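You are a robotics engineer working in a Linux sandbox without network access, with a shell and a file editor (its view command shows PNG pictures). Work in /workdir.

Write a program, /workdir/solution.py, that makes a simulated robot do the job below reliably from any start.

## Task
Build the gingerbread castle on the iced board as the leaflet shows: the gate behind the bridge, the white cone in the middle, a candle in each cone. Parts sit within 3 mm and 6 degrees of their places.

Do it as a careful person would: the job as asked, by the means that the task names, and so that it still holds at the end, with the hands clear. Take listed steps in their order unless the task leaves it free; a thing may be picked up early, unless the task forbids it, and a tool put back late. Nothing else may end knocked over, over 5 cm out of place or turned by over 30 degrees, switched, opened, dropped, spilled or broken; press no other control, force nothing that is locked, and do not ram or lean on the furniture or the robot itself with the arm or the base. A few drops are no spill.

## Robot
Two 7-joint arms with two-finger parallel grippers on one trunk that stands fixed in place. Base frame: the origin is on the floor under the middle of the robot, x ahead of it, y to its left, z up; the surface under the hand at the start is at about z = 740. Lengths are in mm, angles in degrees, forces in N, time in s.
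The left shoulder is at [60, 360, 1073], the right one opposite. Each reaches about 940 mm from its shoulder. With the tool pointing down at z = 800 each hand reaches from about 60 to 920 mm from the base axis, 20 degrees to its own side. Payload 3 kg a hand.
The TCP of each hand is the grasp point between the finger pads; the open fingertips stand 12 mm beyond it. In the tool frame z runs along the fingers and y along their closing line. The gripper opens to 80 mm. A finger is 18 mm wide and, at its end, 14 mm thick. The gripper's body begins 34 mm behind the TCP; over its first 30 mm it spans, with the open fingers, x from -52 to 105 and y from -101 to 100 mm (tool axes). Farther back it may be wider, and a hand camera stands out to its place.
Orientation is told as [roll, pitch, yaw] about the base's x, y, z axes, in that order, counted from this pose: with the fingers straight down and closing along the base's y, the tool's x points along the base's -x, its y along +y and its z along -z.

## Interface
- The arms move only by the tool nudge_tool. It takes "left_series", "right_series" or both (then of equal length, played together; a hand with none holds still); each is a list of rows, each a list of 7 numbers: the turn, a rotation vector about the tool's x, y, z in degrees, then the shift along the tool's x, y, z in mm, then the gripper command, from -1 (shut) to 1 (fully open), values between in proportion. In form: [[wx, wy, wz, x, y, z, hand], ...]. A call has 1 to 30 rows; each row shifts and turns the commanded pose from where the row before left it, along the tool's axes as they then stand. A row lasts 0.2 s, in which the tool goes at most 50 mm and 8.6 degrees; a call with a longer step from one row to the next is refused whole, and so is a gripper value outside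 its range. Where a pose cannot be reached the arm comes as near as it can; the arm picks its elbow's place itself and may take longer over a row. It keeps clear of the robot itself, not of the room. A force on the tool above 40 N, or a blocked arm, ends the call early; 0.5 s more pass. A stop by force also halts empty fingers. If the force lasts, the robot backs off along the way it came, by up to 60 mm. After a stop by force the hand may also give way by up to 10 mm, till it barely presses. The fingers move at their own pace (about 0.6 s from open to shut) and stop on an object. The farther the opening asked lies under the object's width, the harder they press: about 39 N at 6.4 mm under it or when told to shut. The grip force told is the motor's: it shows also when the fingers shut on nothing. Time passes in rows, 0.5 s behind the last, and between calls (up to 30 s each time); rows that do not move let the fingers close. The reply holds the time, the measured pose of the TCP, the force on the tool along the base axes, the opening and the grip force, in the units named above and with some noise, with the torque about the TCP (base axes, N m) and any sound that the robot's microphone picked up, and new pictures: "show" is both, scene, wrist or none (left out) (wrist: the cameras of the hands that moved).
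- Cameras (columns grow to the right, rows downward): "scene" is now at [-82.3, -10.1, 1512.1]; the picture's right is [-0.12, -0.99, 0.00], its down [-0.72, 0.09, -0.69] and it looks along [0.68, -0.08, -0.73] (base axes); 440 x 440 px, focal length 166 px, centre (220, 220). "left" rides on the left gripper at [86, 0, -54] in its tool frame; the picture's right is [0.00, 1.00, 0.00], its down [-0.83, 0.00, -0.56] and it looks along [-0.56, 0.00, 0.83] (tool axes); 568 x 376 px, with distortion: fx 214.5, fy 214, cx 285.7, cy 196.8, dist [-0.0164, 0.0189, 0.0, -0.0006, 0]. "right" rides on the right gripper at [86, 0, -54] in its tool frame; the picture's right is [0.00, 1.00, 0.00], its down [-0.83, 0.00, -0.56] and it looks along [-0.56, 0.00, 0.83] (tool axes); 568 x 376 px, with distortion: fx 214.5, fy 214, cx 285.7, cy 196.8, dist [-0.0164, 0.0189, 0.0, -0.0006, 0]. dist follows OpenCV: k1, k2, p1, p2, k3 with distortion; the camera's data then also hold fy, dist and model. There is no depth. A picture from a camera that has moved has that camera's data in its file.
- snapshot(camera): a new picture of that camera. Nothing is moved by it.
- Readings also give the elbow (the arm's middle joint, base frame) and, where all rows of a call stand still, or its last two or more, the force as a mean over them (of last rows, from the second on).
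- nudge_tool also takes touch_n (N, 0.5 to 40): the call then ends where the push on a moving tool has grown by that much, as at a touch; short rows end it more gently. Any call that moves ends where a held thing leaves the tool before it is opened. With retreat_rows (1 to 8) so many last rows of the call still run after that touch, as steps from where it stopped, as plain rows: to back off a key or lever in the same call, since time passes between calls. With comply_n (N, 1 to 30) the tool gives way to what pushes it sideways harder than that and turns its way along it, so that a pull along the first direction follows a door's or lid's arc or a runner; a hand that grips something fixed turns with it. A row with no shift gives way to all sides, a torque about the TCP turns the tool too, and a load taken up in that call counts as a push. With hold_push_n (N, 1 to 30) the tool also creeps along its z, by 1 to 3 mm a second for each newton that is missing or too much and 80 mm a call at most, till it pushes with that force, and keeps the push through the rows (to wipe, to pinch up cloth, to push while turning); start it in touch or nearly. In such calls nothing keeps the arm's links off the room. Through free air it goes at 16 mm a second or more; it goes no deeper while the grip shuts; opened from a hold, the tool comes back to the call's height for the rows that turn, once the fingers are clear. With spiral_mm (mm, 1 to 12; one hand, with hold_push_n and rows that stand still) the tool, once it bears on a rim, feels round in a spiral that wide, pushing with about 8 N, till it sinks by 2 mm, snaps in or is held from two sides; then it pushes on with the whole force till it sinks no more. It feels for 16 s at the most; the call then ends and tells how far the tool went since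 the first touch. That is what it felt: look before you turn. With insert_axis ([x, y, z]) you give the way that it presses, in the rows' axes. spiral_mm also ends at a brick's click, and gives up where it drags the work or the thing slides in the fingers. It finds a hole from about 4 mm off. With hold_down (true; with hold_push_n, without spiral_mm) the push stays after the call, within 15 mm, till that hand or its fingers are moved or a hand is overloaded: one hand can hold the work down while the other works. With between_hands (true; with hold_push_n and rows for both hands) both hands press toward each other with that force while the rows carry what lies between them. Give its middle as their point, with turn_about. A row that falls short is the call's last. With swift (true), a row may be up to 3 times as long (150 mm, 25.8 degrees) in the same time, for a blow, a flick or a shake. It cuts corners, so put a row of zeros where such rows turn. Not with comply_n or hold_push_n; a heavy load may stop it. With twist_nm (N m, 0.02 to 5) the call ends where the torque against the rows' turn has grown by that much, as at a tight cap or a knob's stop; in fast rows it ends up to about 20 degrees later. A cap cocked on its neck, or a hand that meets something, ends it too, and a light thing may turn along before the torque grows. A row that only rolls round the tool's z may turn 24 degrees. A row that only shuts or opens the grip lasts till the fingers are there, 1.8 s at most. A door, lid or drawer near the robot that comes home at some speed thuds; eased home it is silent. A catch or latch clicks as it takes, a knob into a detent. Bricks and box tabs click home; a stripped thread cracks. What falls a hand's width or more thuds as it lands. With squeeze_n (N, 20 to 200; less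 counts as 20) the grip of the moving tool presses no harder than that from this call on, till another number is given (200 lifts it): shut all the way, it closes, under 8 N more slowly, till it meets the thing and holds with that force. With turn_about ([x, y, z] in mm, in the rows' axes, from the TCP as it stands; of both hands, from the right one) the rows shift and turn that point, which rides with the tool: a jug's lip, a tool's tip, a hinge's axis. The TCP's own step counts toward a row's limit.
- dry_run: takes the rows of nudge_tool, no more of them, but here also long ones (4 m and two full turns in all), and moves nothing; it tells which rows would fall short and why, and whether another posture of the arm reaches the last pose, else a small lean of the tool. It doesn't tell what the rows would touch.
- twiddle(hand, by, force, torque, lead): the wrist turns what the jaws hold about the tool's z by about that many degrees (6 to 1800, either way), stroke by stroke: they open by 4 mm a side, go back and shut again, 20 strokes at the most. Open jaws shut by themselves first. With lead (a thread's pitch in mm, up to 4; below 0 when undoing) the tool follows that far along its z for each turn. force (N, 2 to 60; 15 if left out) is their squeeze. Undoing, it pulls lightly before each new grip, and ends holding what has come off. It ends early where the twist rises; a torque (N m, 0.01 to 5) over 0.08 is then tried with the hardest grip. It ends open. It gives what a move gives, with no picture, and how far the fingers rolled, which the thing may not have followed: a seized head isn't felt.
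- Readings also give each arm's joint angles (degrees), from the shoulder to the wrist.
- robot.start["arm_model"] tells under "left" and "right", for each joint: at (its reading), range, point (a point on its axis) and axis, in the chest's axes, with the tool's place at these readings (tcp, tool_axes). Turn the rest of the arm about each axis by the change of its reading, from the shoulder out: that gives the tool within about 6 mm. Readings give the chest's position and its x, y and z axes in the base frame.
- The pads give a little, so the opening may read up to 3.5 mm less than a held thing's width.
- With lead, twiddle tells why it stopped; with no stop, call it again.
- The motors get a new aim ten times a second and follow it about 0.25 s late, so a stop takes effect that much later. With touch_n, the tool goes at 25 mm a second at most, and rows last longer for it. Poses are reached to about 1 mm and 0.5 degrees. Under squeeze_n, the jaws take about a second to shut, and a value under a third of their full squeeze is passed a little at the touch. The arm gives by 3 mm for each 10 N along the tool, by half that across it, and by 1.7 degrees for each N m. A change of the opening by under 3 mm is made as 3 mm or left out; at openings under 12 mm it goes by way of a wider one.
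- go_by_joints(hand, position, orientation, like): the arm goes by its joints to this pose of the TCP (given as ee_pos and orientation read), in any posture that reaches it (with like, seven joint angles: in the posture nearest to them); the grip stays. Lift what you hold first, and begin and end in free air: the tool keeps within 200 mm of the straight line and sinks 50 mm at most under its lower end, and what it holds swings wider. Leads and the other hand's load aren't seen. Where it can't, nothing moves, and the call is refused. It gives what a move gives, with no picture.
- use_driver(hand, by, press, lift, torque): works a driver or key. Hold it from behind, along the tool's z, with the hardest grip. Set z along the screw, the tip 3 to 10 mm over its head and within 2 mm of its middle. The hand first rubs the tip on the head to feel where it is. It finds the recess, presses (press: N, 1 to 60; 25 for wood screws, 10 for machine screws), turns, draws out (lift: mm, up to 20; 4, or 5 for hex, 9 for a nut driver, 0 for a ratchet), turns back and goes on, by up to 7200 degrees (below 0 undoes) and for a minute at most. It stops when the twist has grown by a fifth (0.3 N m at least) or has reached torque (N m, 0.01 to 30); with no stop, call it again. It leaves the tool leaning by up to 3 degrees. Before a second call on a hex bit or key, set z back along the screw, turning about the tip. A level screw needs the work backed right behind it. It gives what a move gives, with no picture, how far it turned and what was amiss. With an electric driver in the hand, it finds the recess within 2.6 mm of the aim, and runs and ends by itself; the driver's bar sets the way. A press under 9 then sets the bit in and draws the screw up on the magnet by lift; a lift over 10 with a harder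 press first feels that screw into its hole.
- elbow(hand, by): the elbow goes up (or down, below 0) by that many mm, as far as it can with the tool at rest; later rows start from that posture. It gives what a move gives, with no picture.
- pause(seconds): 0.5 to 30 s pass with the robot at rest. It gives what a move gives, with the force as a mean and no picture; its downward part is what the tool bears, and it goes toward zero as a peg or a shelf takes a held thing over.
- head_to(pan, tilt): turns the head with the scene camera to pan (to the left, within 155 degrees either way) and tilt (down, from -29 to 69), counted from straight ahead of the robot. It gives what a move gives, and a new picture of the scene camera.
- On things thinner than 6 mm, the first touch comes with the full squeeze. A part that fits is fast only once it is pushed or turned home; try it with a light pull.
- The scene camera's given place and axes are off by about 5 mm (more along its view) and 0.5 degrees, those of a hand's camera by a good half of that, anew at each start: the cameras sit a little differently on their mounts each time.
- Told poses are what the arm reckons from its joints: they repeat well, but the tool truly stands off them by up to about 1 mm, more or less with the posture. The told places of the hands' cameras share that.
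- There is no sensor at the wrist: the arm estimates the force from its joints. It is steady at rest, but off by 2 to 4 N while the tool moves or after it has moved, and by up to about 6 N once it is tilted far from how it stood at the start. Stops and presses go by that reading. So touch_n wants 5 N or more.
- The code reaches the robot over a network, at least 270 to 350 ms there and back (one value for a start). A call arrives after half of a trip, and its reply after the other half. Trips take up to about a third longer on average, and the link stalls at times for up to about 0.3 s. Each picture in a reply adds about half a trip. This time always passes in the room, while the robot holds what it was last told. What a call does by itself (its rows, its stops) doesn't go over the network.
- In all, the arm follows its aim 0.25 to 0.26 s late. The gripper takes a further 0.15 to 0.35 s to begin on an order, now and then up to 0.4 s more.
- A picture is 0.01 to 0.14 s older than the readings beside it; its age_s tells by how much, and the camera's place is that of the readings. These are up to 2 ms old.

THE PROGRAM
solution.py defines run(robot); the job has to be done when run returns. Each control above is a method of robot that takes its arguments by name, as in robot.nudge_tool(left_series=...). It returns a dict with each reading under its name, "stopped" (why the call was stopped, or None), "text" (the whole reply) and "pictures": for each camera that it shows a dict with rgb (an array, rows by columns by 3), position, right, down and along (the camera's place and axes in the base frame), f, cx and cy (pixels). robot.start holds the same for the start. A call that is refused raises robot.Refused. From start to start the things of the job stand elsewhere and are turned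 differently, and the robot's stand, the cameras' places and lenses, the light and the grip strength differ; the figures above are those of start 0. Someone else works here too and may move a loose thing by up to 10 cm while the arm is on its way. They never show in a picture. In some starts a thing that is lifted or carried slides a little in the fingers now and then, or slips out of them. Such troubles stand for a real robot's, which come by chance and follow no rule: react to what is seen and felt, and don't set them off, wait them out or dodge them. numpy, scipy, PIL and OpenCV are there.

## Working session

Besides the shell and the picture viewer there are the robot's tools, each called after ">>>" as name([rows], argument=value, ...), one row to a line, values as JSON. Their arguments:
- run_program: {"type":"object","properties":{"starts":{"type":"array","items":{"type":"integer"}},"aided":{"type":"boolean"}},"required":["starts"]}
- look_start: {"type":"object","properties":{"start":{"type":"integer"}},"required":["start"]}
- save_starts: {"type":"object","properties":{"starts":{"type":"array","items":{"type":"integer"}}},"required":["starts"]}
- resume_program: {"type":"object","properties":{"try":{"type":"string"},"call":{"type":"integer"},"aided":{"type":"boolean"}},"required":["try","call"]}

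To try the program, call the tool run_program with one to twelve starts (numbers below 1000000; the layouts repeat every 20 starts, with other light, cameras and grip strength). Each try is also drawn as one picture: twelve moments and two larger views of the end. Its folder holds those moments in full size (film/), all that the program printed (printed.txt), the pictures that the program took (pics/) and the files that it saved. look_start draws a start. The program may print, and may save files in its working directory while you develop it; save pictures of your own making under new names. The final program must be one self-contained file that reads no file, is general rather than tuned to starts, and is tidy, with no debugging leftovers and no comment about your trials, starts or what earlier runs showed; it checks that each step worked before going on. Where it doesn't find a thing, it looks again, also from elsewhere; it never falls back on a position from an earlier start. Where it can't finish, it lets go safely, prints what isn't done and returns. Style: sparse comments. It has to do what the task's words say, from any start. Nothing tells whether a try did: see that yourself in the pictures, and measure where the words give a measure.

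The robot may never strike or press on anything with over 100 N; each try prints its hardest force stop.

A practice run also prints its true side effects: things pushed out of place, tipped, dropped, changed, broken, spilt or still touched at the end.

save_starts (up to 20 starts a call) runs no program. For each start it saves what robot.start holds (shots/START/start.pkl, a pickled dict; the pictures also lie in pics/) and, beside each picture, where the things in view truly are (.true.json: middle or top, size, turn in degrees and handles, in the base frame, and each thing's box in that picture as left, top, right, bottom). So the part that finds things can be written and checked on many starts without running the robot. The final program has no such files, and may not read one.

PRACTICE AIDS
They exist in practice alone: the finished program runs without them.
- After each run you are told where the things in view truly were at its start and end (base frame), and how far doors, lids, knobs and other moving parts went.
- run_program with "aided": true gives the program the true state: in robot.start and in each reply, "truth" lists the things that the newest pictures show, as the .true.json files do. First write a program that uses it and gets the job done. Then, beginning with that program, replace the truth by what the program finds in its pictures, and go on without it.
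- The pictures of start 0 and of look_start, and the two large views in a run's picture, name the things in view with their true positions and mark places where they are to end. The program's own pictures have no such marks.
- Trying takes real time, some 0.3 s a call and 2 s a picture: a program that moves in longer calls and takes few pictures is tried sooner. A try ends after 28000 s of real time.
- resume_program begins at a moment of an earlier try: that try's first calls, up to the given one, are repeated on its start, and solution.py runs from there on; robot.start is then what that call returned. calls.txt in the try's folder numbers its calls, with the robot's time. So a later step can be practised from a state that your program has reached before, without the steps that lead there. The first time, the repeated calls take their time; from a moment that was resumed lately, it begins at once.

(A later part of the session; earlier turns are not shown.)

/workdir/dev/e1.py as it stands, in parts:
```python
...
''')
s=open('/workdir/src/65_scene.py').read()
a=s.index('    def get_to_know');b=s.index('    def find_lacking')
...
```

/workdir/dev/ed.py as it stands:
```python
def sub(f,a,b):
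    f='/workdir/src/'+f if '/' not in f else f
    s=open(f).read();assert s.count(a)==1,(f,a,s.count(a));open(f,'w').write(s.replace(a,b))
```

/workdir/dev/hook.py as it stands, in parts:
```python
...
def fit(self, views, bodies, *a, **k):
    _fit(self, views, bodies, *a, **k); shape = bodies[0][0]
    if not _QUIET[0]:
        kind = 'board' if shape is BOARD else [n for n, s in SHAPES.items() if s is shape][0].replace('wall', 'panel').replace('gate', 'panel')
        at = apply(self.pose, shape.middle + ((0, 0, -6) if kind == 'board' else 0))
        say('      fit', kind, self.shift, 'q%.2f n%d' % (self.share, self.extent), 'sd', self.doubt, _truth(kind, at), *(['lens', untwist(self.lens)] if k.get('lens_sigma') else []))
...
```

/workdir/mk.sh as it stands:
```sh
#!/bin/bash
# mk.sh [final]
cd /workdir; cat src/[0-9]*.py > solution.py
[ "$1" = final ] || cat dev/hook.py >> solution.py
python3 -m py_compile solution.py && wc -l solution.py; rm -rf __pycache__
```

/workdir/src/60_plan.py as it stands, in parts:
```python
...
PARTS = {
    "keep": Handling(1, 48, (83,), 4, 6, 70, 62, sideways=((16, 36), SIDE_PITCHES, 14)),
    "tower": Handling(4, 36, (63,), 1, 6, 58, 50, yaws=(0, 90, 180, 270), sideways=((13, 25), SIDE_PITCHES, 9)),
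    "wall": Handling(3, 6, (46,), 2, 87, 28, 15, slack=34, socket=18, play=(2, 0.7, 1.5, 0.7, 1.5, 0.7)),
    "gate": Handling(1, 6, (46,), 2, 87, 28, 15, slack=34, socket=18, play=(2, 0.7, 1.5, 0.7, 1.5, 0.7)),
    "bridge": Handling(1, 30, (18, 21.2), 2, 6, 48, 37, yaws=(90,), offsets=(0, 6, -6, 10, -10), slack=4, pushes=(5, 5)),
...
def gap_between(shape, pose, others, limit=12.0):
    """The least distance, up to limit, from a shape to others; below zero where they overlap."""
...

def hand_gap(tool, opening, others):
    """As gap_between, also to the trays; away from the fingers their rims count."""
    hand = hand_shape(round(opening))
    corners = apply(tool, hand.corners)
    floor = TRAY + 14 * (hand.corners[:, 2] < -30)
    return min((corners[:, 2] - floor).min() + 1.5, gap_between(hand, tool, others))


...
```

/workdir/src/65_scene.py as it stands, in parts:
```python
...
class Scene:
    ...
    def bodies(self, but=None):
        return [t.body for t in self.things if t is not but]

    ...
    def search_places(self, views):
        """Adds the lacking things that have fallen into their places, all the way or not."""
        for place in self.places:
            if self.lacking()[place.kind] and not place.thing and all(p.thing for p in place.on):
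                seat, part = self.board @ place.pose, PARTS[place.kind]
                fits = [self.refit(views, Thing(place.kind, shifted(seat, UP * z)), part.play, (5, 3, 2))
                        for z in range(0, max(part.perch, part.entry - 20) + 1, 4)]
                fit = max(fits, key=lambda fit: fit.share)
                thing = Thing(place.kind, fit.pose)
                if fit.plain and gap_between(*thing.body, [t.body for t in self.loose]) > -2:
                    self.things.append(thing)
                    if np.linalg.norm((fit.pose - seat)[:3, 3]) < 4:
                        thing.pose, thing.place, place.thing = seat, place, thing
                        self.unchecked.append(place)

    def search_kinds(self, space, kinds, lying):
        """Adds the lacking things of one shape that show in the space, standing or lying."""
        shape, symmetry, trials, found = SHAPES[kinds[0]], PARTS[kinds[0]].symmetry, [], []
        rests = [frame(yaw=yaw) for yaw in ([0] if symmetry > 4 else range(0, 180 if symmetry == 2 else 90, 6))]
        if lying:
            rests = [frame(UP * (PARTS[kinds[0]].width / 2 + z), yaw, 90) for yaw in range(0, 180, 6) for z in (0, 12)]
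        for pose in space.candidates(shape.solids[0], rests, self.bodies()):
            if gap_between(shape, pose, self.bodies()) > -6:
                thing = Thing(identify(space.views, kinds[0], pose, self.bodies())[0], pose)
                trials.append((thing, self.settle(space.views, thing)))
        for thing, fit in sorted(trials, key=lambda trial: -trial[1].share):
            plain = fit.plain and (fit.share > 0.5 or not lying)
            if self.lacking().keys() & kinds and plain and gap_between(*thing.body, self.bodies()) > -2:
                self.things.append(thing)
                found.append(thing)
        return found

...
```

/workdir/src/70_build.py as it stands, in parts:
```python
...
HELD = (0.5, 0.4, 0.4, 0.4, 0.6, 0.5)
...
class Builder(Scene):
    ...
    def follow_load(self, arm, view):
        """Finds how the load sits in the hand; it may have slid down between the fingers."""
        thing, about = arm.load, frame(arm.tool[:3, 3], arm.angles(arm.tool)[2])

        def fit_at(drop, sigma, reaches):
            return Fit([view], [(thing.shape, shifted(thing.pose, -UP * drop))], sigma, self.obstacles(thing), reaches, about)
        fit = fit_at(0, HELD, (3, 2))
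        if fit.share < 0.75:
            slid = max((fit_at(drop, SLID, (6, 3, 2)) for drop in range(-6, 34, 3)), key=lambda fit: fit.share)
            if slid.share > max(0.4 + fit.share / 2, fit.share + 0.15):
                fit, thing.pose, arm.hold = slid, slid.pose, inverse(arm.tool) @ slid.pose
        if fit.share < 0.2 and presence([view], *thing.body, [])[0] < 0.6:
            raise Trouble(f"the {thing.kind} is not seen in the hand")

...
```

```bash
cd /workdir && python3 - <<'EOF'
import sys; sys.path.insert(0,'dev')
from ed import sub
f='src/70_build.py'
sub(f,'''        fit = fit_at(0, HELD, (3, 2))
        if fit.share < 0.75:
''','''        fit = fit_at(0, HELD, (3, 2))
        if thing.lying and fit.extent < 12 or ...:
            return
        if fit.share < 0.75:
'''.replace("thing.lying and fit.extent < 12 or ...","fit.extent < 12"))
f='src/60_plan.py'
sub(f,'''def hand_gap(''','''def has_room(thing, others):
    return gap_between(*thing.body, [t.body for t in others]) > -min(2, PARTS[thing.kind].width / 6)


def hand_gap(''')
f='src/65_scene.py'
sub(f,'''gap_between(*thing.body, [t.body for t in self.loose]) > -2:''','''has_room(thing, self.loose):''')
sub(f,'''gap_between(*thing.body, self.bodies()) > -2:''','''has_room(thing, self.things):''')
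EOF
grep -h -A1 "  look.*open \(2[0-9]\|3[0-6]\|[4-7]\)\.[0-9] " runs/018_start1*/log.txt | grep "fit" | grep -v board | awk '{for(i=1;i<=NF;i++) if($i ~ /^n[0-9]+$/) print $2, substr($i,2)}' | sort -k1,1 -k2,2n | awk '{if($1!=p){print; p=$1}}'; cat dev/mc.py | head -40; cat dev/ts.py
```

```text
bridge 55
candle 42
panel 102
pink 69
tower 76
white 61
# planner feasibility when the part that is next has been moved
exec(open('/workdir/dev/plansim.py').read().split("def sim")[0])
Arm.move=lambda *a,**k:None;Arm.can_follow=lambda *a:True;Builder.make_way=lambda *a:None
def fresh(s):
    L=layout(s);b=mkbuilder(s);b.board=[P for k,P in L if k=='board'][0];K=[P for k,P in L if k=='keep'][0]
    pan=[(k,P) for k,P in L if k in('wall','gate')];pan0=[t.pose for t in ref if t.kind in('wall','gate')]
    R0=frame(np.mean([p[:3,3] for p in pan0],0),-95);R=frame(np.mean([p[:3,3] for k,p in pan],0),heading(pan[0][1][:,0]))
    b.things=[Thing(k,P) for k,P in pan]+[Thing(t.kind,(R@inverse(R0) if t.kind=='candle' else K@inverse(K0))@t.pose) for t in ref if t.kind not in('wall','gate')]
    b.trays=[at_height(K@frame(yaw=90)@frame((-112,0,0)),TABLE),at_height(R@frame(yaw=90)@frame((-32,0,0)),TABLE)]
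    b.sockets=[(t.kind,t.pose) for t in b.things if PARTS[t.kind].socket]
    return b
def trial(s,kind,seed,mingap=6):
    rng=np.random.default_rng(seed);b=fresh(s);skip=rng.integers(PARTS[kind].count)
    while (p:=b.next_place()).kind!=kind or skip:
        if p.kind==kind: skip-=1
        ts=[t for t in b.loose if t.kind==p.kind];t=ts[rng.integers(len(ts))];t.pose=b.board@p.pose;t.place=p;p.thing=t
    ts=[t for t in b.loose if t.kind==kind];t=ts[rng.integers(len(ts))]
    for _ in range(200):
        a=rng.uniform(0,7);P=shifted(t.pose,rng.uniform(50,100)*np.array([np.cos(a),np.sin(a),0]))
        if gap_between(t.shape,P,b.bodies(t)+[(RIMS,b.trays[0])])>mingap and (abs(apply(inverse(b.trays[0]),P[:3,3])[:2])<TRAY_SIZE/2).all(): break
    else: return 'nospot'
    t.pose=P;out=[];at=apply(inverse(b.trays[0]),P[:3,3])[:2].round();g=gap_between(t.shape,P,b.bodies(t),60);t0=time.time()
    try:
        for _ in range(9):
            if t.place: break
            place=b.next_place();p=b.plan(place);p.thing.pose=p.put.pose
            if p.place: p.thing.place=place;place.thing=p.thing
            out.append(('' if p.place else '*')+p.thing.kind[0]+p.arm.name[0].upper()+'%.0f'%p.cost+('h' if PARTS[p.thing.kind].grasps[p.grasp][2,3]>20 and PARTS[p.thing.kind].grasps[0][2,3]<20 else ''))
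        else: out.append('FAIL loop')
    except Trouble as e: out.append('FAIL')
    return '%s gap%.0f %s %.0fs'%(at,g,' '.join(out),time.time()-t0)
if __name__=='__main__':
    kind=sys.argv[1]
    for seed in range(int(sys.argv[2]),int(sys.argv[3])): print(kind,seed,trial(seed%20,kind,seed),flush=True)
# first surveys of stored runs: how many things are found. usage: ts.py ARM(r/l/rl) PREFIX...
exec(open('/workdir/dev/data.py').read())
import time
for run in sorted(x.split('/')[-1] for p in sys.argv[2:] for x in glob.glob(f'/workdir/runs/{p}*')):
    try: L=open(f'/workdir/runs/{run}/log.txt').read().split('\n')
    except OSError: continue
    S=[i for i,l in enumerate(L) if l.startswith('  search')]
    looks=[[int(x.split()[1]) for x in L[:i] if x.startswith('  look')][-3:] for i in S[:4]]
    done=set();out=[]
    for ns in looks:
        vs,ds=zip(*[loadv(run,n) for n in ns]);a=ds[0]['arm']
        if a in done or a[0] not in sys.argv[1]: continue
        done.add(a);b=builder(run,ns[0]);t0=time.time()
        c=b.centre+(0,315*SIDE[a],0);f,u=b.search(list(vs),c)
        out.append('%s %d uns %d minq %.2f %.0fs'%(a[0],len(f),len(u),min(b.refit(list(vs),t,RESTING,(3,2)).share for t in f),time.time()-t0))
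    print(run,*out,flush=True)
```

```bash
cd /workdir && ./mk.sh && (timeout 500 python3 dev/mc.py bridge 0 30 > /tmp/mc_b.txt 2>&1 & timeout 500 python3 dev/mc.py "pink cone" 0 25 > /tmp/mc_c.txt 2>&1; timeout 200 python3 dev/mc.py tower 0 20 > /tmp/mc_t.txt 2>&1; wait); cat /tmp/mc_b.txt /tmp/mc_c.txt /tmp/mc_t.txt | cut -c1-90
```

```text
1873 solution.py
bridge 0 [122.  15.] gap60 bL17 1s
bridge 1 [91. 30.] gap60 bL17 1s
bridge 2 [94. 51.] gap60 bL17 1s
bridge 3 [ -2. -43.] gap13 bL18 1s
bridge 4 [98. 46.] gap60 bL17 1s
bridge 5 [16. 50.] gap24 bL18 1s
bridge 6 [  5. -80.] gap10 bL17 1s
bridge 7 [32. 64.] gap60 bL17 1s
bridge 8 [100. -65.] gap60 bL17 1s
bridge 9 [ 86. -67.] gap60 bL19 1s
bridge 10 [60. 70.] gap60 bL18 1s
bridge 11 [89.  9.] gap60 bL19 1s
bridge 12 [57. 62.] gap60 bL18 1s
bridge 13 [17. 51.] gap24 bL17 1s
bridge 14 [112. -19.] gap60 bL19 0s
bridge 15 [108.  20.] gap60 bL17 1s
bridge 16 [-29.  52.] gap6 *pL1 bL20 3s
bridge 17 [95.  4.] gap60 bL20 1s
bridge 18 [120.  44.] gap60 bL18 1s
bridge 19 [93. 24.] gap60 bL19 1s
bridge 20 [-27. -39.] gap6 *bL37h bL17 33s
bridge 21 [92. 55.] gap60 bL17 1s
bridge 22 [ 26. -73.] gap30 bL17 1s
bridge 23 [93. 55.] gap60 bL17 0s
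bridge 24 [101.  53.] gap60 bL17 1s
bridge 25 [66. 93.] gap60 *bL34h bR17 27s
bridge 26 [ 53. -89.] gap60 bL21 2s
bridge 27 [ 69. -35.] gap60 bL17 1s
bridge 28 [84. 11.] gap60 bL19 1s
bridge 29 [19. 54.] gap26 bL17 1s
pink cone 0 [-85. -71.] gap60 pR0 0s
pink cone 1 [-92. -39.] gap26 pR0 0s
pink cone 2 [-93. -55.] gap60 pR0 0s
pink cone 3 [-117.  -79.] gap60 pR0 0s
pink cone 4 [-117.   27.] gap60 pR0 pL0 0s
pink cone 5 [-49.  44.] gap11 pR1 0s
pink cone 6 [54. 90.] gap60 pL0 0s
pink cone 7 [   5. -100.] gap60 pL0 0s
pink cone 8 [-89.  22.] gap16 pL0 0s
pink cone 9 [-95. -94.] gap60 pR0 0s
pink cone 10 [24. 73.] gap60 pL0 0s
pink cone 11 [  8. -10.] gap18 pL0 pR0 1s
pink cone 12 [-117.   82.] gap60 pR0 pL0 0s
pink cone 13 [ 31. -62.] gap60 pL0 0s
pink cone 14 [ 7. 21.] gap22 pR0 pR2 pR2 pR4 2s
pink cone 15 [-70.  70.] gap60 pL0 0s
pink cone 16 [-26. 103.] gap60 pL0 pL0 0s
pink cone 17 [-56.  93.] gap60 pR3 pL0 0s
pink cone 18 [  4. -46.] gap31 pL0 0s
pink cone 19 [-100.   53.] gap60 pL0 pL0 0s
pink cone 20 [-71.  28.] gap6 pL0 0s
pink cone 21 [-35.  73.] gap60 pR0 pL0 pL0 1s
pink cone 22 [-46.  57.] gap23 pL0 0s
pink cone 23 [-109.  -72.] gap60 pR0 1s
pink cone 24 [ 10. -97.] gap60 pL0 0s
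tower 0 [114.   8.] gap60 tL0 0s
tower 1 [77. 52.] gap9 tR0 tL0 0s
tower 2 [73. 47.] gap14 tL0 0s
tower 3 [54. 81.] gap60 tL0 0s
tower 4 [79. 56.] gap23 tL0 0s
tower 5 [ 65. -70.] gap60 tL1 tL0 0s
tower 6 [108.  43.] gap11 tR0 tL1 tL0 0s
tower 7 [123. -87.] gap60 tL0 0s
tower 8 [43. 95.] gap60 tL0 tL0 0s
tower 9 [83. -6.] gap11 tL1 tL0 0s
tower 10 [ 15. -89.] gap22 tL1 0s
tower 11 [ 95. -16.] gap23 tL0 0s
tower 12 [130. -34.] gap60 tL0 tL0 0s
tower 13 [114. -38.] gap60 tL0 0s
tower 14 [99. -8.] gap27 tR0 tR15 tR29 0s
tower 15 [ -5. -54.] gap12 tL0 0s
tower 16 [ 86. -49.] gap16 tL0 0s
tower 17 [-20.  44.] gap10 tL7 0s
tower 18 [ 97. -38.] gap24 tL0 0s
tower 19 [ 40. 101.] gap60 tL1 0s
```

```bash
cd /workdir; rm -rf src_v8; cp -r src src_v8; df -h /workdir | tail -1
```

```text
/dev/vda        252G   11G   71G  14% /
```

>>> run_program(starts=[160,161,162,163,164,165,166,167,168,169,170,171])

```text
start 160: the program ran to its end; ended at 1017 s after 499 calls; force stops 0; side effects: none; picture: runs/023_start160/film.png
truly, at the start (base frame, mm): iced cake board middle [608.0, -85.0, 749.0], turned -85.0 degrees; big gingerbread tower middle [736.0, 219.0, 800.0], turned -93.0 degrees; grooved gingerbread tower middle [740.0, 309.0, 790.0], turned -93.0 degrees; grooved gingerbread tower middle [732.0, 129.0, 790.0], turned -93.0 degrees; grooved gingerbread tower middle [660.0, 312.0, 790.0], turned -3.0 degrees; grooved gingerbread tower middle [652.0, 133.0, 790.0], turned 87.0 degrees; gingerbread gate panel middle [685.0, -400.0, 777.0], turned -95.0 degrees; gingerbread window panel middle [743.0, -406.0, 777.0], turned -95.0 degrees; gingerbread window panel middle [628.0, -395.0, 777.0], turned -95.0 degrees; gingerbread window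 panel middle [570.0, -390.0, 777.0], turned -95.0 degrees; pink wafer cone middle [583.0, 316.0, 769.0], turned -93.0 degrees; birthday candle middle [512.0, -304.0, 772.0], turned -95.0 degrees; pink wafer cone middle [575.0, 136.0, 769.0], turned -93.0 degrees; birthday candle middle [508.0, -344.0, 772.0], turned -95.0 degrees; pink wafer cone middle [510.0, 319.0, 769.0], turned -93.0 degrees; birthday candle middle [504.0, -384.0, 772.0], turned -95.0 degrees
truly, at the end (base frame, mm): iced cake board middle [608.0, -85.0, 749.0], turned -85.0 degrees; big gingerbread tower middle [630.0, -83.0, 808.0], turned -85.0 degrees; grooved gingerbread tower middle [686.0, -16.0, 798.0], turned -175.0 degrees; grooved gingerbread tower middle [563.0, -27.0, 798.0], turned -85.0 degrees; grooved gingerbread tower middle [573.0, -150.0, 798.0], turned 5.0 degrees; grooved gingerbread tower middle [697.0, -140.0, 798.0], turned 95.0 degrees; gingerbread gate panel middle [569.0, -89.0, 791.0], turned -85.0 degrees; gingerbread window panel middle [635.0, -145.0, 791.0], turned -175.0 degrees; gingerbread window panel middle [692.0, -79.0, 791.0], turned -85.0 degrees; gingerbread window panel middle [624.0, -22.0, 791.0], turned -175.0 degrees; pink wafer cone middle [574.0, -150.0, 862.0], turned -118.0 degrees; birthday candle middle [630.0, -84.0, 921.0], turned -76.0 degrees; pink wafer cone middle [698.0, -141.0, 862.0], turned -118.0 degrees; birthday candle middle [687.0, -16.0, 901.0], turned -62.0 degrees; pink wafer cone middle [564.0, -27.0, 862.0], turned 152.0 degrees; pink wafer cone middle [687.0, -17.0, 862.0], turned -42.0 degrees
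The castle is built.
calls [456, 131] clock 1017.2 cpu 79 MB 199

start 161: the program ran to its end; ended at 1058 s after 531 calls; force stops 0; side effects: none; picture: runs/023_start161/film.png
truly, at the start (base frame, mm): iced cake board middle [601.0, -133.0, 749.0], turned -100.0 degrees; big gingerbread tower middle [674.0, 157.0, 800.0], turned -97.0 degrees; grooved gingerbread tower middle [686.0, 246.0, 790.0], turned -97.0 degrees; grooved gingerbread tower middle [663.0, 67.0, 790.0], turned -97.0 degrees; grooved gingerbread tower middle [606.0, 256.0, 790.0], turned -7.0 degrees; grooved gingerbread tower middle [583.0, 78.0, 790.0], turned 83.0 degrees; gingerbread gate panel middle [625.0, -442.0, 777.0], turned -91.0 degrees; gingerbread window panel middle [683.0, -443.0, 777.0], turned -91.0 degrees; gingerbread window panel middle [567.0, -441.0, 777.0], turned -91.0 degrees; gingerbread window panel middle [509.0, -439.0, 777.0], turned -91.0 degrees; pink wafer cone middle [530.0, 266.0, 769.0], turned -97.0 degrees; birthday candle middle [444.0, -358.0, 772.0], turned -91.0 degrees; pink wafer cone middle [507.0, 87.0, 769.0], turned -97.0 degrees; birthday candle middle [444.0, -398.0, 772.0], turned -91.0 degrees; pink wafer cone middle [457.0, 275.0, 769.0], turned -97.0 degrees; birthday candle middle [443.0, -438.0, 772.0], turned -91.0 degrees
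truly, at the end (base frame, mm): iced cake board middle [601.0, -133.0, 749.0], turned -100.0 degrees; big gingerbread tower middle [623.0, -137.0, 808.0], turned -100.0 degrees; grooved gingerbread tower middle [551.0, -188.0, 798.0], turned -10.0 degrees; grooved gingerbread tower middle [673.0, -209.0, 798.0], turned 80.0 degrees; grooved gingerbread tower middle [572.0, -65.0, 798.0], turned -100.0 degrees; grooved gingerbread tower middle [695.0, -87.0, 798.0], turned 170.0 degrees; gingerbread gate panel middle [561.0, -127.0, 791.0], turned -100.0 degrees; gingerbread window panel middle [684.0, -148.0, 791.0], turned -100.0 degrees; gingerbread window panel middle [634.0, -75.0, 791.0], turned 170.0 degrees; gingerbread window panel middle [612.0, -198.0, 791.0], turned 170.0 degrees; pink wafer cone middle [573.0, -65.0, 862.0], turned -47.0 degrees; birthday candle middle [673.0, -209.0, 901.0], turned -72.0 degrees; pink wafer cone middle [695.0, -88.0, 862.0], turned -123.0 degrees; birthday candle middle [551.0, -187.0, 901.0], turned -72.0 degrees; pink wafer cone middle [551.0, -188.0, 862.0], turned 163.0 degrees; birthday candle middle [695.0, -88.0, 901.0], turned -59.0 degrees
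Setback: the right arm fell short.
Setback: the right arm fell short.
The castle is built.
calls [481, 135] clock 1057.8 cpu 75 MB 184

start 162: the program ran to its end; ended at 1036 s after 499 calls; force stops 0; side effects: none; picture: runs/023_start162/film.png
truly, at the start (base frame, mm): iced cake board middle [648.0, -26.0, 749.0], turned -94.0 degrees; big gingerbread tower middle [725.0, 267.0, 800.0], turned -93.0 degrees; grooved gingerbread tower middle [729.0, 357.0, 790.0], turned -93.0 degrees; grooved gingerbread tower middle [720.0, 177.0, 790.0], turned -93.0 degrees; grooved gingerbread tower middle [649.0, 360.0, 790.0], turned -3.0 degrees; grooved gingerbread tower middle [641.0, 180.0, 790.0], turned 87.0 degrees; gingerbread gate panel middle [663.0, -311.0, 777.0], turned -90.0 degrees; gingerbread window panel middle [721.0, -310.0, 777.0], turned -90.0 degrees; gingerbread window panel middle [605.0, -311.0, 777.0], turned -90.0 degrees; gingerbread window panel middle [547.0, -312.0, 777.0], turned -90.0 degrees; pink wafer cone middle [572.0, 364.0, 769.0], turned -93.0 degrees; pink wafer cone middle [564.0, 184.0, 769.0], turned -93.0 degrees; pink wafer cone middle [499.0, 367.0, 769.0], turned -93.0 degrees; pink wafer cone middle [495.0, 277.0, 769.0], turned -93.0 degrees; white wafer cone middle [568.0, 274.0, 769.0], turned -93.0 degrees; chocolate bridge middle [645.0, 270.0, 752.0], turned -93.0 degrees
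truly, at the end (base frame, mm): iced cake board middle [649.0, -26.0, 749.0], turned -94.0 degrees; big gingerbread tower middle [670.0, -28.0, 808.0], turned -94.0 degrees; grooved gingerbread tower middle [737.0, 29.0, 798.0], turned 175.0 degrees; grooved gingerbread tower middle [613.0, 38.0, 798.0], turned -94.0 degrees; grooved gingerbread tower middle [604.0, -85.0, 798.0], turned -4.0 degrees; grooved gingerbread tower middle [728.0, -94.0, 798.0], turned 86.0 degrees; gingerbread gate panel middle [608.0, -24.0, 791.0], turned -94.0 degrees; gingerbread window panel middle [664.0, -89.0, 791.0], turned 176.0 degrees; gingerbread window panel middle [674.0, 34.0, 791.0], turned 176.0 degrees; gingerbread window panel middle [732.0, -33.0, 791.0], turned -95.0 degrees; pink wafer cone middle [613.0, 38.0, 862.0], turned -118.0 degrees; birthday candle middle [736.0, 29.0, 901.0], turned -51.0 degrees; pink wafer cone middle [736.0, 29.0, 862.0], turned -97.0 degrees; birthday candle middle [613.0, 38.0, 901.0], turned -61.0 degrees; pink wafer cone middle [604.0, -85.0, 862.0], turned -123.0 degrees; birthday candle middle [671.0, -28.0, 921.0], turned -64.0 degrees
The castle is built.
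calls [455, 130] clock 1035.4 cpu 70 MB 186

start 163: the program ran to its end; ended at 1018 s after 500 calls; force stops 0; side effects: none; picture: runs/023_start163/film.png
truly, at the start (base frame, mm): iced cake board middle [612.0, -91.0, 749.0], turned -170.0 degrees; big gingerbread tower middle [678.0, 227.0, 800.0], turned -87.0 degrees; grooved gingerbread tower middle [674.0, 316.0, 790.0], turned -87.0 degrees; grooved gingerbread tower middle [682.0, 137.0, 790.0], turned -87.0 degrees; grooved gingerbread tower middle [594.0, 313.0, 790.0], turned 3.0 degrees; grooved gingerbread tower middle [602.0, 133.0, 790.0], turned 93.0 degrees; gingerbread gate panel middle [626.0, -425.0, 777.0], turned -98.0 degrees; gingerbread window panel middle [684.0, -433.0, 777.0], turned -98.0 degrees; gingerbread window panel middle [569.0, -417.0, 777.0], turned -98.0 degrees; gingerbread window panel middle [511.0, -409.0, 777.0], turned -98.0 degrees; pink wafer cone middle [517.0, 309.0, 769.0], turned -87.0 degrees; pink wafer cone middle [525.0, 129.0, 769.0], turned -87.0 degrees; pink wafer cone middle [444.0, 306.0, 769.0], turned -87.0 degrees; pink wafer cone middle [448.0, 216.0, 769.0], turned -87.0 degrees; white wafer cone middle [521.0, 219.0, 769.0], turned -87.0 degrees; chocolate bridge middle [598.0, 223.0, 752.0], turned -87.0 degrees
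truly, at the end (base frame, mm): iced cake board middle [612.0, -91.0, 749.0], turned -170.0 degrees; big gingerbread tower middle [616.0, -113.0, 808.0], turned -80.0 degrees; grooved gingerbread tower middle [667.0, -42.0, 798.0], turned -170.0 degrees; grooved gingerbread tower middle [544.0, -61.0, 798.0], turned -80.0 degrees; grooved gingerbread tower middle [565.0, -184.0, 798.0], turned 10.0 degrees; grooved gingerbread tower middle [687.0, -163.0, 798.0], turned 100.0 degrees; gingerbread gate panel middle [606.0, -52.0, 791.0], turned -171.0 degrees; gingerbread window panel middle [555.0, -123.0, 791.0], turned -80.0 degrees; gingerbread window panel middle [626.0, -173.0, 791.0], turned -171.0 degrees; gingerbread window panel middle [677.0, -103.0, 791.0], turned -80.0 degrees; pink wafer cone middle [565.0, -185.0, 862.0], turned -63.0 degrees; birthday candle middle [545.0, -61.0, 901.0], turned -76.0 degrees; pink wafer cone middle [688.0, -163.0, 862.0], turned -107.0 degrees; birthday candle middle [688.0, -163.0, 901.0], turned -76.0 degrees; pink wafer cone middle [544.0, -61.0, 862.0], turned -123.0 degrees; birthday candle middle [616.0, -113.0, 921.0], turned -76.0 degrees
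The castle is built.
calls [457, 130] clock 1018.2 cpu 77 MB 188

start 164: the program ran to its end; ended at 1012 s after 506 calls; force stops 0; side effects: none; picture: runs/023_start164/film.png
truly, at the start (base frame, mm): iced cake board middle [627.0, -92.0, 749.0], turned -83.0 degrees; big gingerbread tower middle [732.0, 243.0, 800.0], turned -93.0 degrees; grooved gingerbread tower middle [737.0, 333.0, 790.0], turned -93.0 degrees; grooved gingerbread tower middle [727.0, 153.0, 790.0], turned -93.0 degrees; grooved gingerbread tower middle [657.0, 338.0, 790.0], turned -3.0 degrees; grooved gingerbread tower middle [647.0, 158.0, 790.0], turned 87.0 degrees; gingerbread gate panel middle [671.0, -378.0, 777.0], turned -89.0 degrees; gingerbread window panel middle [729.0, -377.0, 777.0], turned -89.0 degrees; gingerbread window panel middle [613.0, -379.0, 777.0], turned -89.0 degrees; gingerbread window panel middle [555.0, -380.0, 777.0], turned -89.0 degrees; pink wafer cone middle [580.0, 342.0, 769.0], turned -93.0 degrees; birthday candle middle [487.0, -301.0, 772.0], turned -89.0 degrees; pink wafer cone middle [570.0, 162.0, 769.0], turned -93.0 degrees; birthday candle middle [488.0, -341.0, 772.0], turned -89.0 degrees; pink wafer cone middle [507.0, 346.0, 769.0], turned -93.0 degrees; birthday candle middle [489.0, -381.0, 772.0], turned -89.0 degrees
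truly, at the end (base frame, mm): iced cake board middle [627.0, -92.0, 749.0], turned -83.0 degrees; big gingerbread tower middle [648.0, -89.0, 808.0], turned -83.0 degrees; grooved gingerbread tower middle [702.0, -20.0, 798.0], turned -173.0 degrees; grooved gingerbread tower middle [579.0, -36.0, 798.0], turned -83.0 degrees; grooved gingerbread tower middle [594.0, -159.0, 798.0], turned 7.0 degrees; grooved gingerbread tower middle [717.0, -143.0, 798.0], turned 97.0 degrees; gingerbread gate panel middle [587.0, -98.0, 791.0], turned -83.0 degrees; gingerbread window panel middle [710.0, -82.0, 791.0], turned -83.0 degrees; gingerbread window panel middle [656.0, -151.0, 791.0], turned -173.0 degrees; gingerbread window panel middle [640.0, -28.0, 791.0], turned -173.0 degrees; pink wafer cone middle [595.0, -159.0, 862.0], turned -118.0 degrees; birthday candle middle [595.0, -159.0, 901.0], turned -80.0 degrees; pink wafer cone middle [718.0, -143.0, 862.0], turned -116.0 degrees; birthday candle middle [718.0, -143.0, 901.0], turned -67.0 degrees; pink wafer cone middle [579.0, -36.0, 862.0], turned -131.0 degrees; birthday candle middle [703.0, -20.0, 901.0], turned -67.0 degrees
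Setback: the bridge is not seen in the hand.
The castle is built.
calls [461, 132] clock 1011.9 cpu 70 MB 183

start 165: the program ran to its end; ended at 1026 s after 496 calls; force stops 0; side effects: none; picture: runs/023_start165/film.png
truly, at the start (base frame, mm): iced cake board middle [616.0, -130.0, 749.0], turned -84.0 degrees; big gingerbread tower middle [725.0, 188.0, 800.0], turned -83.0 degrees; grooved gingerbread tower middle [714.0, 278.0, 790.0], turned -83.0 degrees; grooved gingerbread tower middle [735.0, 99.0, 790.0], turned -83.0 degrees; grooved gingerbread tower middle [635.0, 268.0, 790.0], turned 7.0 degrees; grooved gingerbread tower middle [656.0, 90.0, 790.0], turned 97.0 degrees; gingerbread gate panel middle [691.0, -430.0, 777.0], turned -88.0 degrees; gingerbread window panel middle [749.0, -429.0, 777.0], turned -88.0 degrees; gingerbread window panel middle [633.0, -432.0, 777.0], turned -88.0 degrees; gingerbread window panel middle [575.0, -434.0, 777.0], turned -88.0 degrees; pink wafer cone middle [558.0, 259.0, 769.0], turned -83.0 degrees; birthday candle middle [506.0, -356.0, 772.0], turned -88.0 degrees; pink wafer cone middle [579.0, 81.0, 769.0], turned -83.0 degrees; birthday candle middle [508.0, -396.0, 772.0], turned -88.0 degrees; pink wafer cone middle [486.0, 251.0, 769.0], turned -83.0 degrees; birthday candle middle [509.0, -435.0, 772.0], turned -88.0 degrees
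truly, at the end (base frame, mm): iced cake board middle [616.0, -130.0, 749.0], turned -84.0 degrees; big gingerbread tower middle [639.0, -127.0, 808.0], turned -84.0 degrees; grooved gingerbread tower middle [693.0, -58.0, 798.0], turned -174.0 degrees; grooved gingerbread tower middle [570.0, -73.0, 798.0], turned -83.0 degrees; grooved gingerbread tower middle [583.0, -195.0, 798.0], turned 7.0 degrees; grooved gingerbread tower middle [707.0, -182.0, 798.0], turned 96.0 degrees; gingerbread gate panel middle [576.0, -134.0, 791.0], turned -84.0 degrees; gingerbread window panel middle [700.0, -122.0, 791.0], turned -84.0 degrees; gingerbread window panel middle [644.0, -188.0, 791.0], turned -174.0 degrees; gingerbread window panel middle [630.0, -66.0, 791.0], turned -173.0 degrees; pink wafer cone middle [583.0, -195.0, 862.0], turned -61.0 degrees; birthday candle middle [707.0, -182.0, 901.0], turned -67.0 degrees; pink wafer cone middle [707.0, -182.0, 862.0], turned -107.0 degrees; pink wafer cone middle [570.0, -73.0, 862.0], turned -122.0 degrees; pink wafer cone middle [693.0, -59.0, 862.0], turned -63.0 degrees; birthday candle middle [570.0, -72.0, 901.0], turned -51.0 degrees
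The castle is built.
calls [457, 130] clock 1026.0 cpu 70 MB 184

start 166: the program ran to its end; ended at 1098 s after 542 calls; force stops 0; side effects: none; picture: runs/023_start166/film.png
truly, at the start (base frame, mm): iced cake board middle [548.0, -27.0, 749.0], turned -105.0 degrees; big gingerbread tower middle [637.0, 297.0, 800.0], turned -87.0 degrees; grooved gingerbread tower middle [631.0, 387.0, 790.0], turned -87.0 degrees; grooved gingerbread tower middle [642.0, 207.0, 790.0], turned -87.0 degrees; grooved gingerbread tower middle [552.0, 382.0, 790.0], turned 3.0 degrees; grooved gingerbread tower middle [562.0, 203.0, 790.0], turned 93.0 degrees; gingerbread gate panel middle [594.0, -412.0, 777.0], turned -93.0 degrees; gingerbread window panel middle [652.0, -415.0, 777.0], turned -93.0 degrees; gingerbread window panel middle [536.0, -409.0, 777.0], turned -93.0 degrees; gingerbread window panel middle [478.0, -406.0, 777.0], turned -93.0 degrees; pink wafer cone middle [475.0, 378.0, 769.0], turned -87.0 degrees; birthday candle middle [416.0, -323.0, 772.0], turned -93.0 degrees; pink wafer cone middle [486.0, 198.0, 769.0], turned -87.0 degrees; birthday candle middle [414.0, -363.0, 772.0], turned -93.0 degrees; pink wafer cone middle [402.0, 373.0, 769.0], turned -87.0 degrees; birthday candle middle [412.0, -403.0, 772.0], turned -93.0 degrees
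truly, at the end (base frame, mm): iced cake board middle [548.0, -27.0, 749.0], turned -105.0 degrees; big gingerbread tower middle [569.0, -32.0, 808.0], turned -105.0 degrees; grooved gingerbread tower middle [493.0, -78.0, 798.0], turned -14.0 degrees; grooved gingerbread tower middle [614.0, -108.0, 798.0], turned 75.0 degrees; grooved gingerbread tower middle [524.0, 42.0, 798.0], turned -104.0 degrees; grooved gingerbread tower middle [645.0, 12.0, 798.0], turned 165.0 degrees; gingerbread gate panel middle [508.0, -18.0, 791.0], turned -104.0 degrees; gingerbread window panel middle [629.0, -49.0, 791.0], turned -104.0 degrees; gingerbread window panel middle [585.0, 27.0, 791.0], turned -14.0 degrees; gingerbread window panel middle [553.0, -93.0, 791.0], turned 165.0 degrees; pink wafer cone middle [524.0, 43.0, 862.0], turned -41.0 degrees; birthday candle middle [493.0, -77.0, 901.0], turned -63.0 degrees; pink wafer cone middle [644.0, 11.0, 862.0], turned -116.0 degrees; birthday candle middle [644.0, 11.0, 901.0], turned -70.0 degrees; pink wafer cone middle [493.0, -77.0, 862.0], turned 136.0 degrees; birthday candle middle [570.0, -33.0, 921.0], turned -63.0 degrees
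The castle is built.
calls [488, 136] clock 1098.2 cpu 77 MB 186

start 167: the program ran to its end; ended at 1062 s after 528 calls; force stops 0; side effects: none; picture: runs/023_start167/film.png
truly, at the start (base frame, mm): iced cake board middle [595.0, -95.0, 749.0], turned -92.0 degrees; big gingerbread tower middle [664.0, 235.0, 800.0], turned -90.0 degrees; grooved gingerbread tower middle [664.0, 325.0, 790.0], turned -90.0 degrees; grooved gingerbread tower middle [663.0, 145.0, 790.0], turned -90.0 degrees; grooved gingerbread tower middle [584.0, 326.0, 790.0], turned 0.0 degrees; grooved gingerbread tower middle [583.0, 146.0, 790.0], turned 90.0 degrees; gingerbread gate panel middle [648.0, -419.0, 777.0], turned -91.0 degrees; gingerbread window panel middle [706.0, -421.0, 777.0], turned -91.0 degrees; gingerbread window panel middle [590.0, -418.0, 777.0], turned -91.0 degrees; gingerbread window panel middle [532.0, -417.0, 777.0], turned -91.0 degrees; pink wafer cone middle [507.0, 326.0, 769.0], turned -90.0 degrees; pink wafer cone middle [506.0, 146.0, 769.0], turned -90.0 degrees; pink wafer cone middle [434.0, 327.0, 769.0], turned -90.0 degrees; pink wafer cone middle [434.0, 237.0, 769.0], turned -90.0 degrees; white wafer cone middle [507.0, 236.0, 769.0], turned -90.0 degrees; chocolate bridge middle [584.0, 236.0, 752.0], turned -90.0 degrees
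truly, at the end (base frame, mm): iced cake board middle [595.0, -95.0, 749.0], turned -92.0 degrees; big gingerbread tower middle [617.0, -96.0, 808.0], turned -92.0 degrees; grooved gingerbread tower middle [682.0, -36.0, 798.0], turned 177.0 degrees; grooved gingerbread tower middle [558.0, -31.0, 798.0], turned -92.0 degrees; grooved gingerbread tower middle [553.0, -156.0, 798.0], turned -2.0 degrees; grooved gingerbread tower middle [677.0, -161.0, 798.0], turned 87.0 degrees; gingerbread gate panel middle [555.0, -93.0, 791.0], turned -93.0 degrees; gingerbread window panel middle [680.0, -98.0, 791.0], turned -93.0 degrees; gingerbread window panel middle [619.0, -34.0, 791.0], turned 178.0 degrees; gingerbread window panel middle [614.0, -157.0, 791.0], turned 178.0 degrees; pink wafer cone middle [558.0, -30.0, 862.0], turned -108.0 degrees; birthday candle middle [558.0, -30.0, 901.0], turned -64.0 degrees; pink wafer cone middle [682.0, -36.0, 862.0], turned -109.0 degrees; birthday candle middle [682.0, -36.0, 901.0], turned -65.0 degrees; pink wafer cone middle [552.0, -156.0, 862.0], turned -138.0 degrees; birthday candle middle [552.0, -156.0, 901.0], turned -64.0 degrees
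Setback: not sitting right: candle.
The castle is built.
calls [483, 139] clock 1061.6 cpu 86 MB 199

start 168: the program ran to its end; ended at 1131 s after 534 calls; force stops 0; side effects: none; picture: runs/023_start168/film.png
truly, at the start (base frame, mm): iced cake board middle [595.0, -15.0, 749.0], turned -96.0 degrees; big gingerbread tower middle [668.0, 282.0, 800.0], turned -90.0 degrees; grooved gingerbread tower middle [668.0, 372.0, 790.0], turned -90.0 degrees; grooved gingerbread tower middle [668.0, 192.0, 790.0], turned -90.0 degrees; grooved gingerbread tower middle [588.0, 372.0, 790.0], turned 0.0 degrees; grooved gingerbread tower middle [588.0, 192.0, 790.0], turned 90.0 degrees; gingerbread gate panel middle [613.0, -297.0, 777.0], turned -92.0 degrees; gingerbread window panel middle [671.0, -299.0, 777.0], turned -92.0 degrees; gingerbread window panel middle [555.0, -294.0, 777.0], turned -92.0 degrees; gingerbread window panel middle [497.0, -292.0, 777.0], turned -92.0 degrees; pink wafer cone middle [511.0, 372.0, 769.0], turned -90.0 degrees; pink wafer cone middle [511.0, 192.0, 769.0], turned -90.0 degrees; pink wafer cone middle [438.0, 373.0, 769.0], turned -90.0 degrees; pink wafer cone middle [438.0, 283.0, 769.0], turned -90.0 degrees; white wafer cone middle [511.0, 282.0, 769.0], turned -90.0 degrees; chocolate bridge middle [588.0, 282.0, 752.0], turned -90.0 degrees
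truly, at the end (base frame, mm): iced cake board middle [595.0, -15.0, 749.0], turned -96.0 degrees; big gingerbread tower middle [616.0, -18.0, 808.0], turned -96.0 degrees; grooved gingerbread tower middle [685.0, 38.0, 798.0], turned 174.0 degrees; grooved gingerbread tower middle [561.0, 51.0, 798.0], turned -96.0 degrees; grooved gingerbread tower middle [672.0, -86.0, 798.0], turned 85.0 degrees; grooved gingerbread tower middle [548.0, -73.0, 798.0], turned -6.0 degrees; gingerbread gate panel middle [555.0, -10.0, 791.0], turned -96.0 degrees; gingerbread window panel middle [611.0, -80.0, 791.0], turned 174.0 degrees; gingerbread window panel middle [624.0, 43.0, 791.0], turned 174.0 degrees; gingerbread window panel middle [679.0, -24.0, 791.0], turned -96.0 degrees; pink wafer cone middle [562.0, 51.0, 862.0], turned -126.0 degrees; birthday candle middle [617.0, -18.0, 921.0], turned -67.0 degrees; pink wafer cone middle [685.0, 37.0, 862.0], turned -97.0 degrees; birthday candle middle [670.0, -86.0, 901.0], turned -82.0 degrees; pink wafer cone middle [548.0, -73.0, 862.0], turned -126.0 degrees; birthday candle middle [562.0, 50.0, 901.0], turned -67.0 degrees
Setback: the left arm was stopped: stopped in row 5 (left hand): the held thing left the tool; the commanded pose is now the measured one.
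Setback: the wall has slipped out of the hand.
The castle is built.
calls [482, 141] clock 1130.8 cpu 88 MB 200

start 169: the program ran to its end; ended at 1059 s after 504 calls; force stops 0; side effects: none; picture: runs/023_start169/film.png
truly, at the start (base frame, mm): iced cake board middle [603.0, -8.0, 749.0], turned -93.0 degrees; big gingerbread tower middle [673.0, 290.0, 800.0], turned -87.0 degrees; grooved gingerbread tower middle [669.0, 380.0, 790.0], turned -87.0 degrees; grooved gingerbread tower middle [677.0, 200.0, 790.0], turned -87.0 degrees; grooved gingerbread tower middle [589.0, 376.0, 790.0], turned 3.0 degrees; grooved gingerbread tower middle [597.0, 197.0, 790.0], turned 93.0 degrees; gingerbread gate panel middle [679.0, -374.0, 777.0], turned -88.0 degrees; gingerbread window panel middle [737.0, -372.0, 777.0], turned -88.0 degrees; gingerbread window panel middle [621.0, -376.0, 777.0], turned -88.0 degrees; gingerbread window panel middle [563.0, -378.0, 777.0], turned -88.0 degrees; pink wafer cone middle [512.0, 373.0, 769.0], turned -87.0 degrees; birthday candle middle [495.0, -300.0, 772.0], turned -88.0 degrees; pink wafer cone middle [521.0, 193.0, 769.0], turned -87.0 degrees; birthday candle middle [496.0, -340.0, 772.0], turned -88.0 degrees; pink wafer cone middle [439.0, 370.0, 769.0], turned -87.0 degrees; birthday candle middle [497.0, -380.0, 772.0], turned -88.0 degrees
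truly, at the end (base frame, mm): iced cake board middle [603.0, -8.0, 749.0], turned -93.0 degrees; big gingerbread tower middle [625.0, -8.0, 808.0], turned -93.0 degrees; grooved gingerbread tower middle [690.0, 50.0, 798.0], turned 177.0 degrees; grooved gingerbread tower middle [566.0, 56.0, 798.0], turned -92.0 degrees; grooved gingerbread tower middle [684.0, -73.0, 798.0], turned 87.0 degrees; grooved gingerbread tower middle [560.0, -67.0, 798.0], turned -3.0 degrees; gingerbread gate panel middle [562.0, -5.0, 791.0], turned -93.0 degrees; gingerbread window panel middle [687.0, -11.0, 791.0], turned -93.0 degrees; gingerbread window panel middle [627.0, 54.0, 791.0], turned 177.0 degrees; gingerbread window panel middle [621.0, -69.0, 791.0], turned 177.0 degrees; pink wafer cone middle [566.0, 57.0, 862.0], turned -105.0 degrees; birthday candle middle [566.0, 57.0, 901.0], turned -59.0 degrees; pink wafer cone middle [690.0, 51.0, 862.0], turned -105.0 degrees; birthday candle middle [684.0, -72.0, 901.0], turned -60.0 degrees; pink wafer cone middle [560.0, -67.0, 862.0], turned -121.0 degrees; birthday candle middle [690.0, 51.0, 901.0], turned -60.0 degrees
The castle is built.
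calls [457, 131] clock 1058.6 cpu 80 MB 199

start 170: the program ran to its end; ended at 1125 s after 524 calls; force stops 0; side effects: none; picture: runs/023_start170/film.png
truly, at the start (base frame, mm): iced cake board middle [626.0, -12.0, 749.0], turned -90.0 degrees; big gingerbread tower middle [728.0, 288.0, 800.0], turned -99.0 degrees; grooved gingerbread tower middle [743.0, 377.0, 790.0], turned -99.0 degrees; grooved gingerbread tower middle [713.0, 200.0, 790.0], turned -99.0 degrees; grooved gingerbread tower middle [664.0, 390.0, 790.0], turned -9.0 degrees; grooved gingerbread tower middle [634.0, 213.0, 790.0], turned 81.0 degrees; gingerbread gate panel middle [690.0, -351.0, 777.0], turned -88.0 degrees; gingerbread window panel middle [748.0, -349.0, 777.0], turned -88.0 degrees; gingerbread window panel middle [632.0, -354.0, 777.0], turned -88.0 degrees; gingerbread window panel middle [574.0, -356.0, 777.0], turned -88.0 degrees; pink wafer cone middle [588.0, 403.0, 769.0], turned -99.0 degrees; birthday candle middle [505.0, -278.0, 772.0], turned -88.0 degrees; pink wafer cone middle [558.0, 226.0, 769.0], turned -99.0 degrees; birthday candle middle [506.0, -318.0, 772.0], turned -88.0 degrees; pink wafer cone middle [516.0, 415.0, 769.0], turned -99.0 degrees; birthday candle middle [508.0, -358.0, 772.0], turned -88.0 degrees
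truly, at the end (base frame, mm): iced cake board middle [626.0, -12.0, 749.0], turned -90.0 degrees; big gingerbread tower middle [648.0, -12.0, 808.0], turned -180.0 degrees; grooved gingerbread tower middle [710.0, 50.0, 798.0], turned 180.0 degrees; grooved gingerbread tower middle [586.0, 50.0, 798.0], turned -90.0 degrees; grooved gingerbread tower middle [587.0, -74.0, 798.0], turned 0.0 degrees; grooved gingerbread tower middle [711.0, -74.0, 798.0], turned 90.0 degrees; gingerbread gate panel middle [586.0, -12.0, 791.0], turned -90.0 degrees; gingerbread window panel middle [710.0, -11.0, 791.0], turned -90.0 degrees; gingerbread window panel middle [648.0, -74.0, 791.0], turned -180.0 degrees; gingerbread window panel middle [647.0, 50.0, 791.0], turned -180.0 degrees; pink wafer cone middle [586.0, -73.0, 862.0], turned 126.0 degrees; birthday candle middle [710.0, -74.0, 901.0], turned -71.0 degrees; pink wafer cone middle [710.0, -74.0, 862.0], turned -114.0 degrees; birthday candle middle [649.0, -11.0, 921.0], turned -57.0 degrees; pink wafer cone middle [586.0, 51.0, 862.0], turned 141.0 degrees; birthday candle middle [710.0, 50.0, 901.0], turned -57.0 degrees
The castle is built.
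calls [473, 139] clock 1125.0 cpu 74 MB 185

start 171: the program ran to its end; ended at 1094 s after 526 calls; force stops 0; side effects: none; picture: runs/023_start171/film.png
truly, at the start (base frame, mm): iced cake board middle [602.0, -86.0, 749.0], turned -101.0 degrees; big gingerbread tower middle [672.0, 211.0, 800.0], turned -88.0 degrees; grooved gingerbread tower middle [669.0, 301.0, 790.0], turned -88.0 degrees; grooved gingerbread tower middle [675.0, 121.0, 790.0], turned -88.0 degrees; grooved gingerbread tower middle [589.0, 298.0, 790.0], turned 2.0 degrees; grooved gingerbread tower middle [595.0, 118.0, 790.0], turned 92.0 degrees; gingerbread gate panel middle [620.0, -405.0, 777.0], turned -94.0 degrees; gingerbread window panel middle [678.0, -409.0, 777.0], turned -94.0 degrees; gingerbread window panel middle [562.0, -401.0, 777.0], turned -94.0 degrees; gingerbread window panel middle [505.0, -396.0, 777.0], turned -94.0 degrees; pink wafer cone middle [512.0, 295.0, 769.0], turned -88.0 degrees; pink wafer cone middle [518.0, 115.0, 769.0], turned -88.0 degrees; pink wafer cone middle [439.0, 293.0, 769.0], turned -88.0 degrees; pink wafer cone middle [442.0, 203.0, 769.0], turned -88.0 degrees; white wafer cone middle [515.0, 205.0, 769.0], turned -88.0 degrees; chocolate bridge middle [592.0, 208.0, 752.0], turned -88.0 degrees
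truly, at the end (base frame, mm): iced cake board middle [602.0, -86.0, 749.0], turned -101.0 degrees; big gingerbread tower middle [623.0, -90.0, 808.0], turned -101.0 degrees; grooved gingerbread tower middle [551.0, -139.0, 798.0], turned -11.0 degrees; grooved gingerbread tower middle [673.0, -162.0, 798.0], turned 79.0 degrees; grooved gingerbread tower middle [574.0, -17.0, 798.0], turned -101.0 degrees; grooved gingerbread tower middle [696.0, -41.0, 798.0], turned 169.0 degrees; gingerbread gate panel middle [563.0, -79.0, 791.0], turned -100.0 degrees; gingerbread window panel middle [684.0, -102.0, 791.0], turned -101.0 degrees; gingerbread window panel middle [611.0, -151.0, 791.0], turned 170.0 degrees; gingerbread window panel middle [634.0, -29.0, 791.0], turned 169.0 degrees; pink wafer cone middle [575.0, -17.0, 862.0], turned -129.0 degrees; birthday candle middle [623.0, -89.0, 921.0], turned -81.0 degrees; pink wafer cone middle [695.0, -41.0, 862.0], turned -103.0 degrees; birthday candle middle [695.0, -41.0, 901.0], turned -76.0 degrees; pink wafer cone middle [551.0, -139.0, 862.0], turned -143.0 degrees; birthday candle middle [551.0, -139.0, 901.0], turned -76.0 degrees
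Setback: not sitting right: candle.
The castle is built.
calls [480, 138] clock 1093.6 cpu 78 MB 188
```

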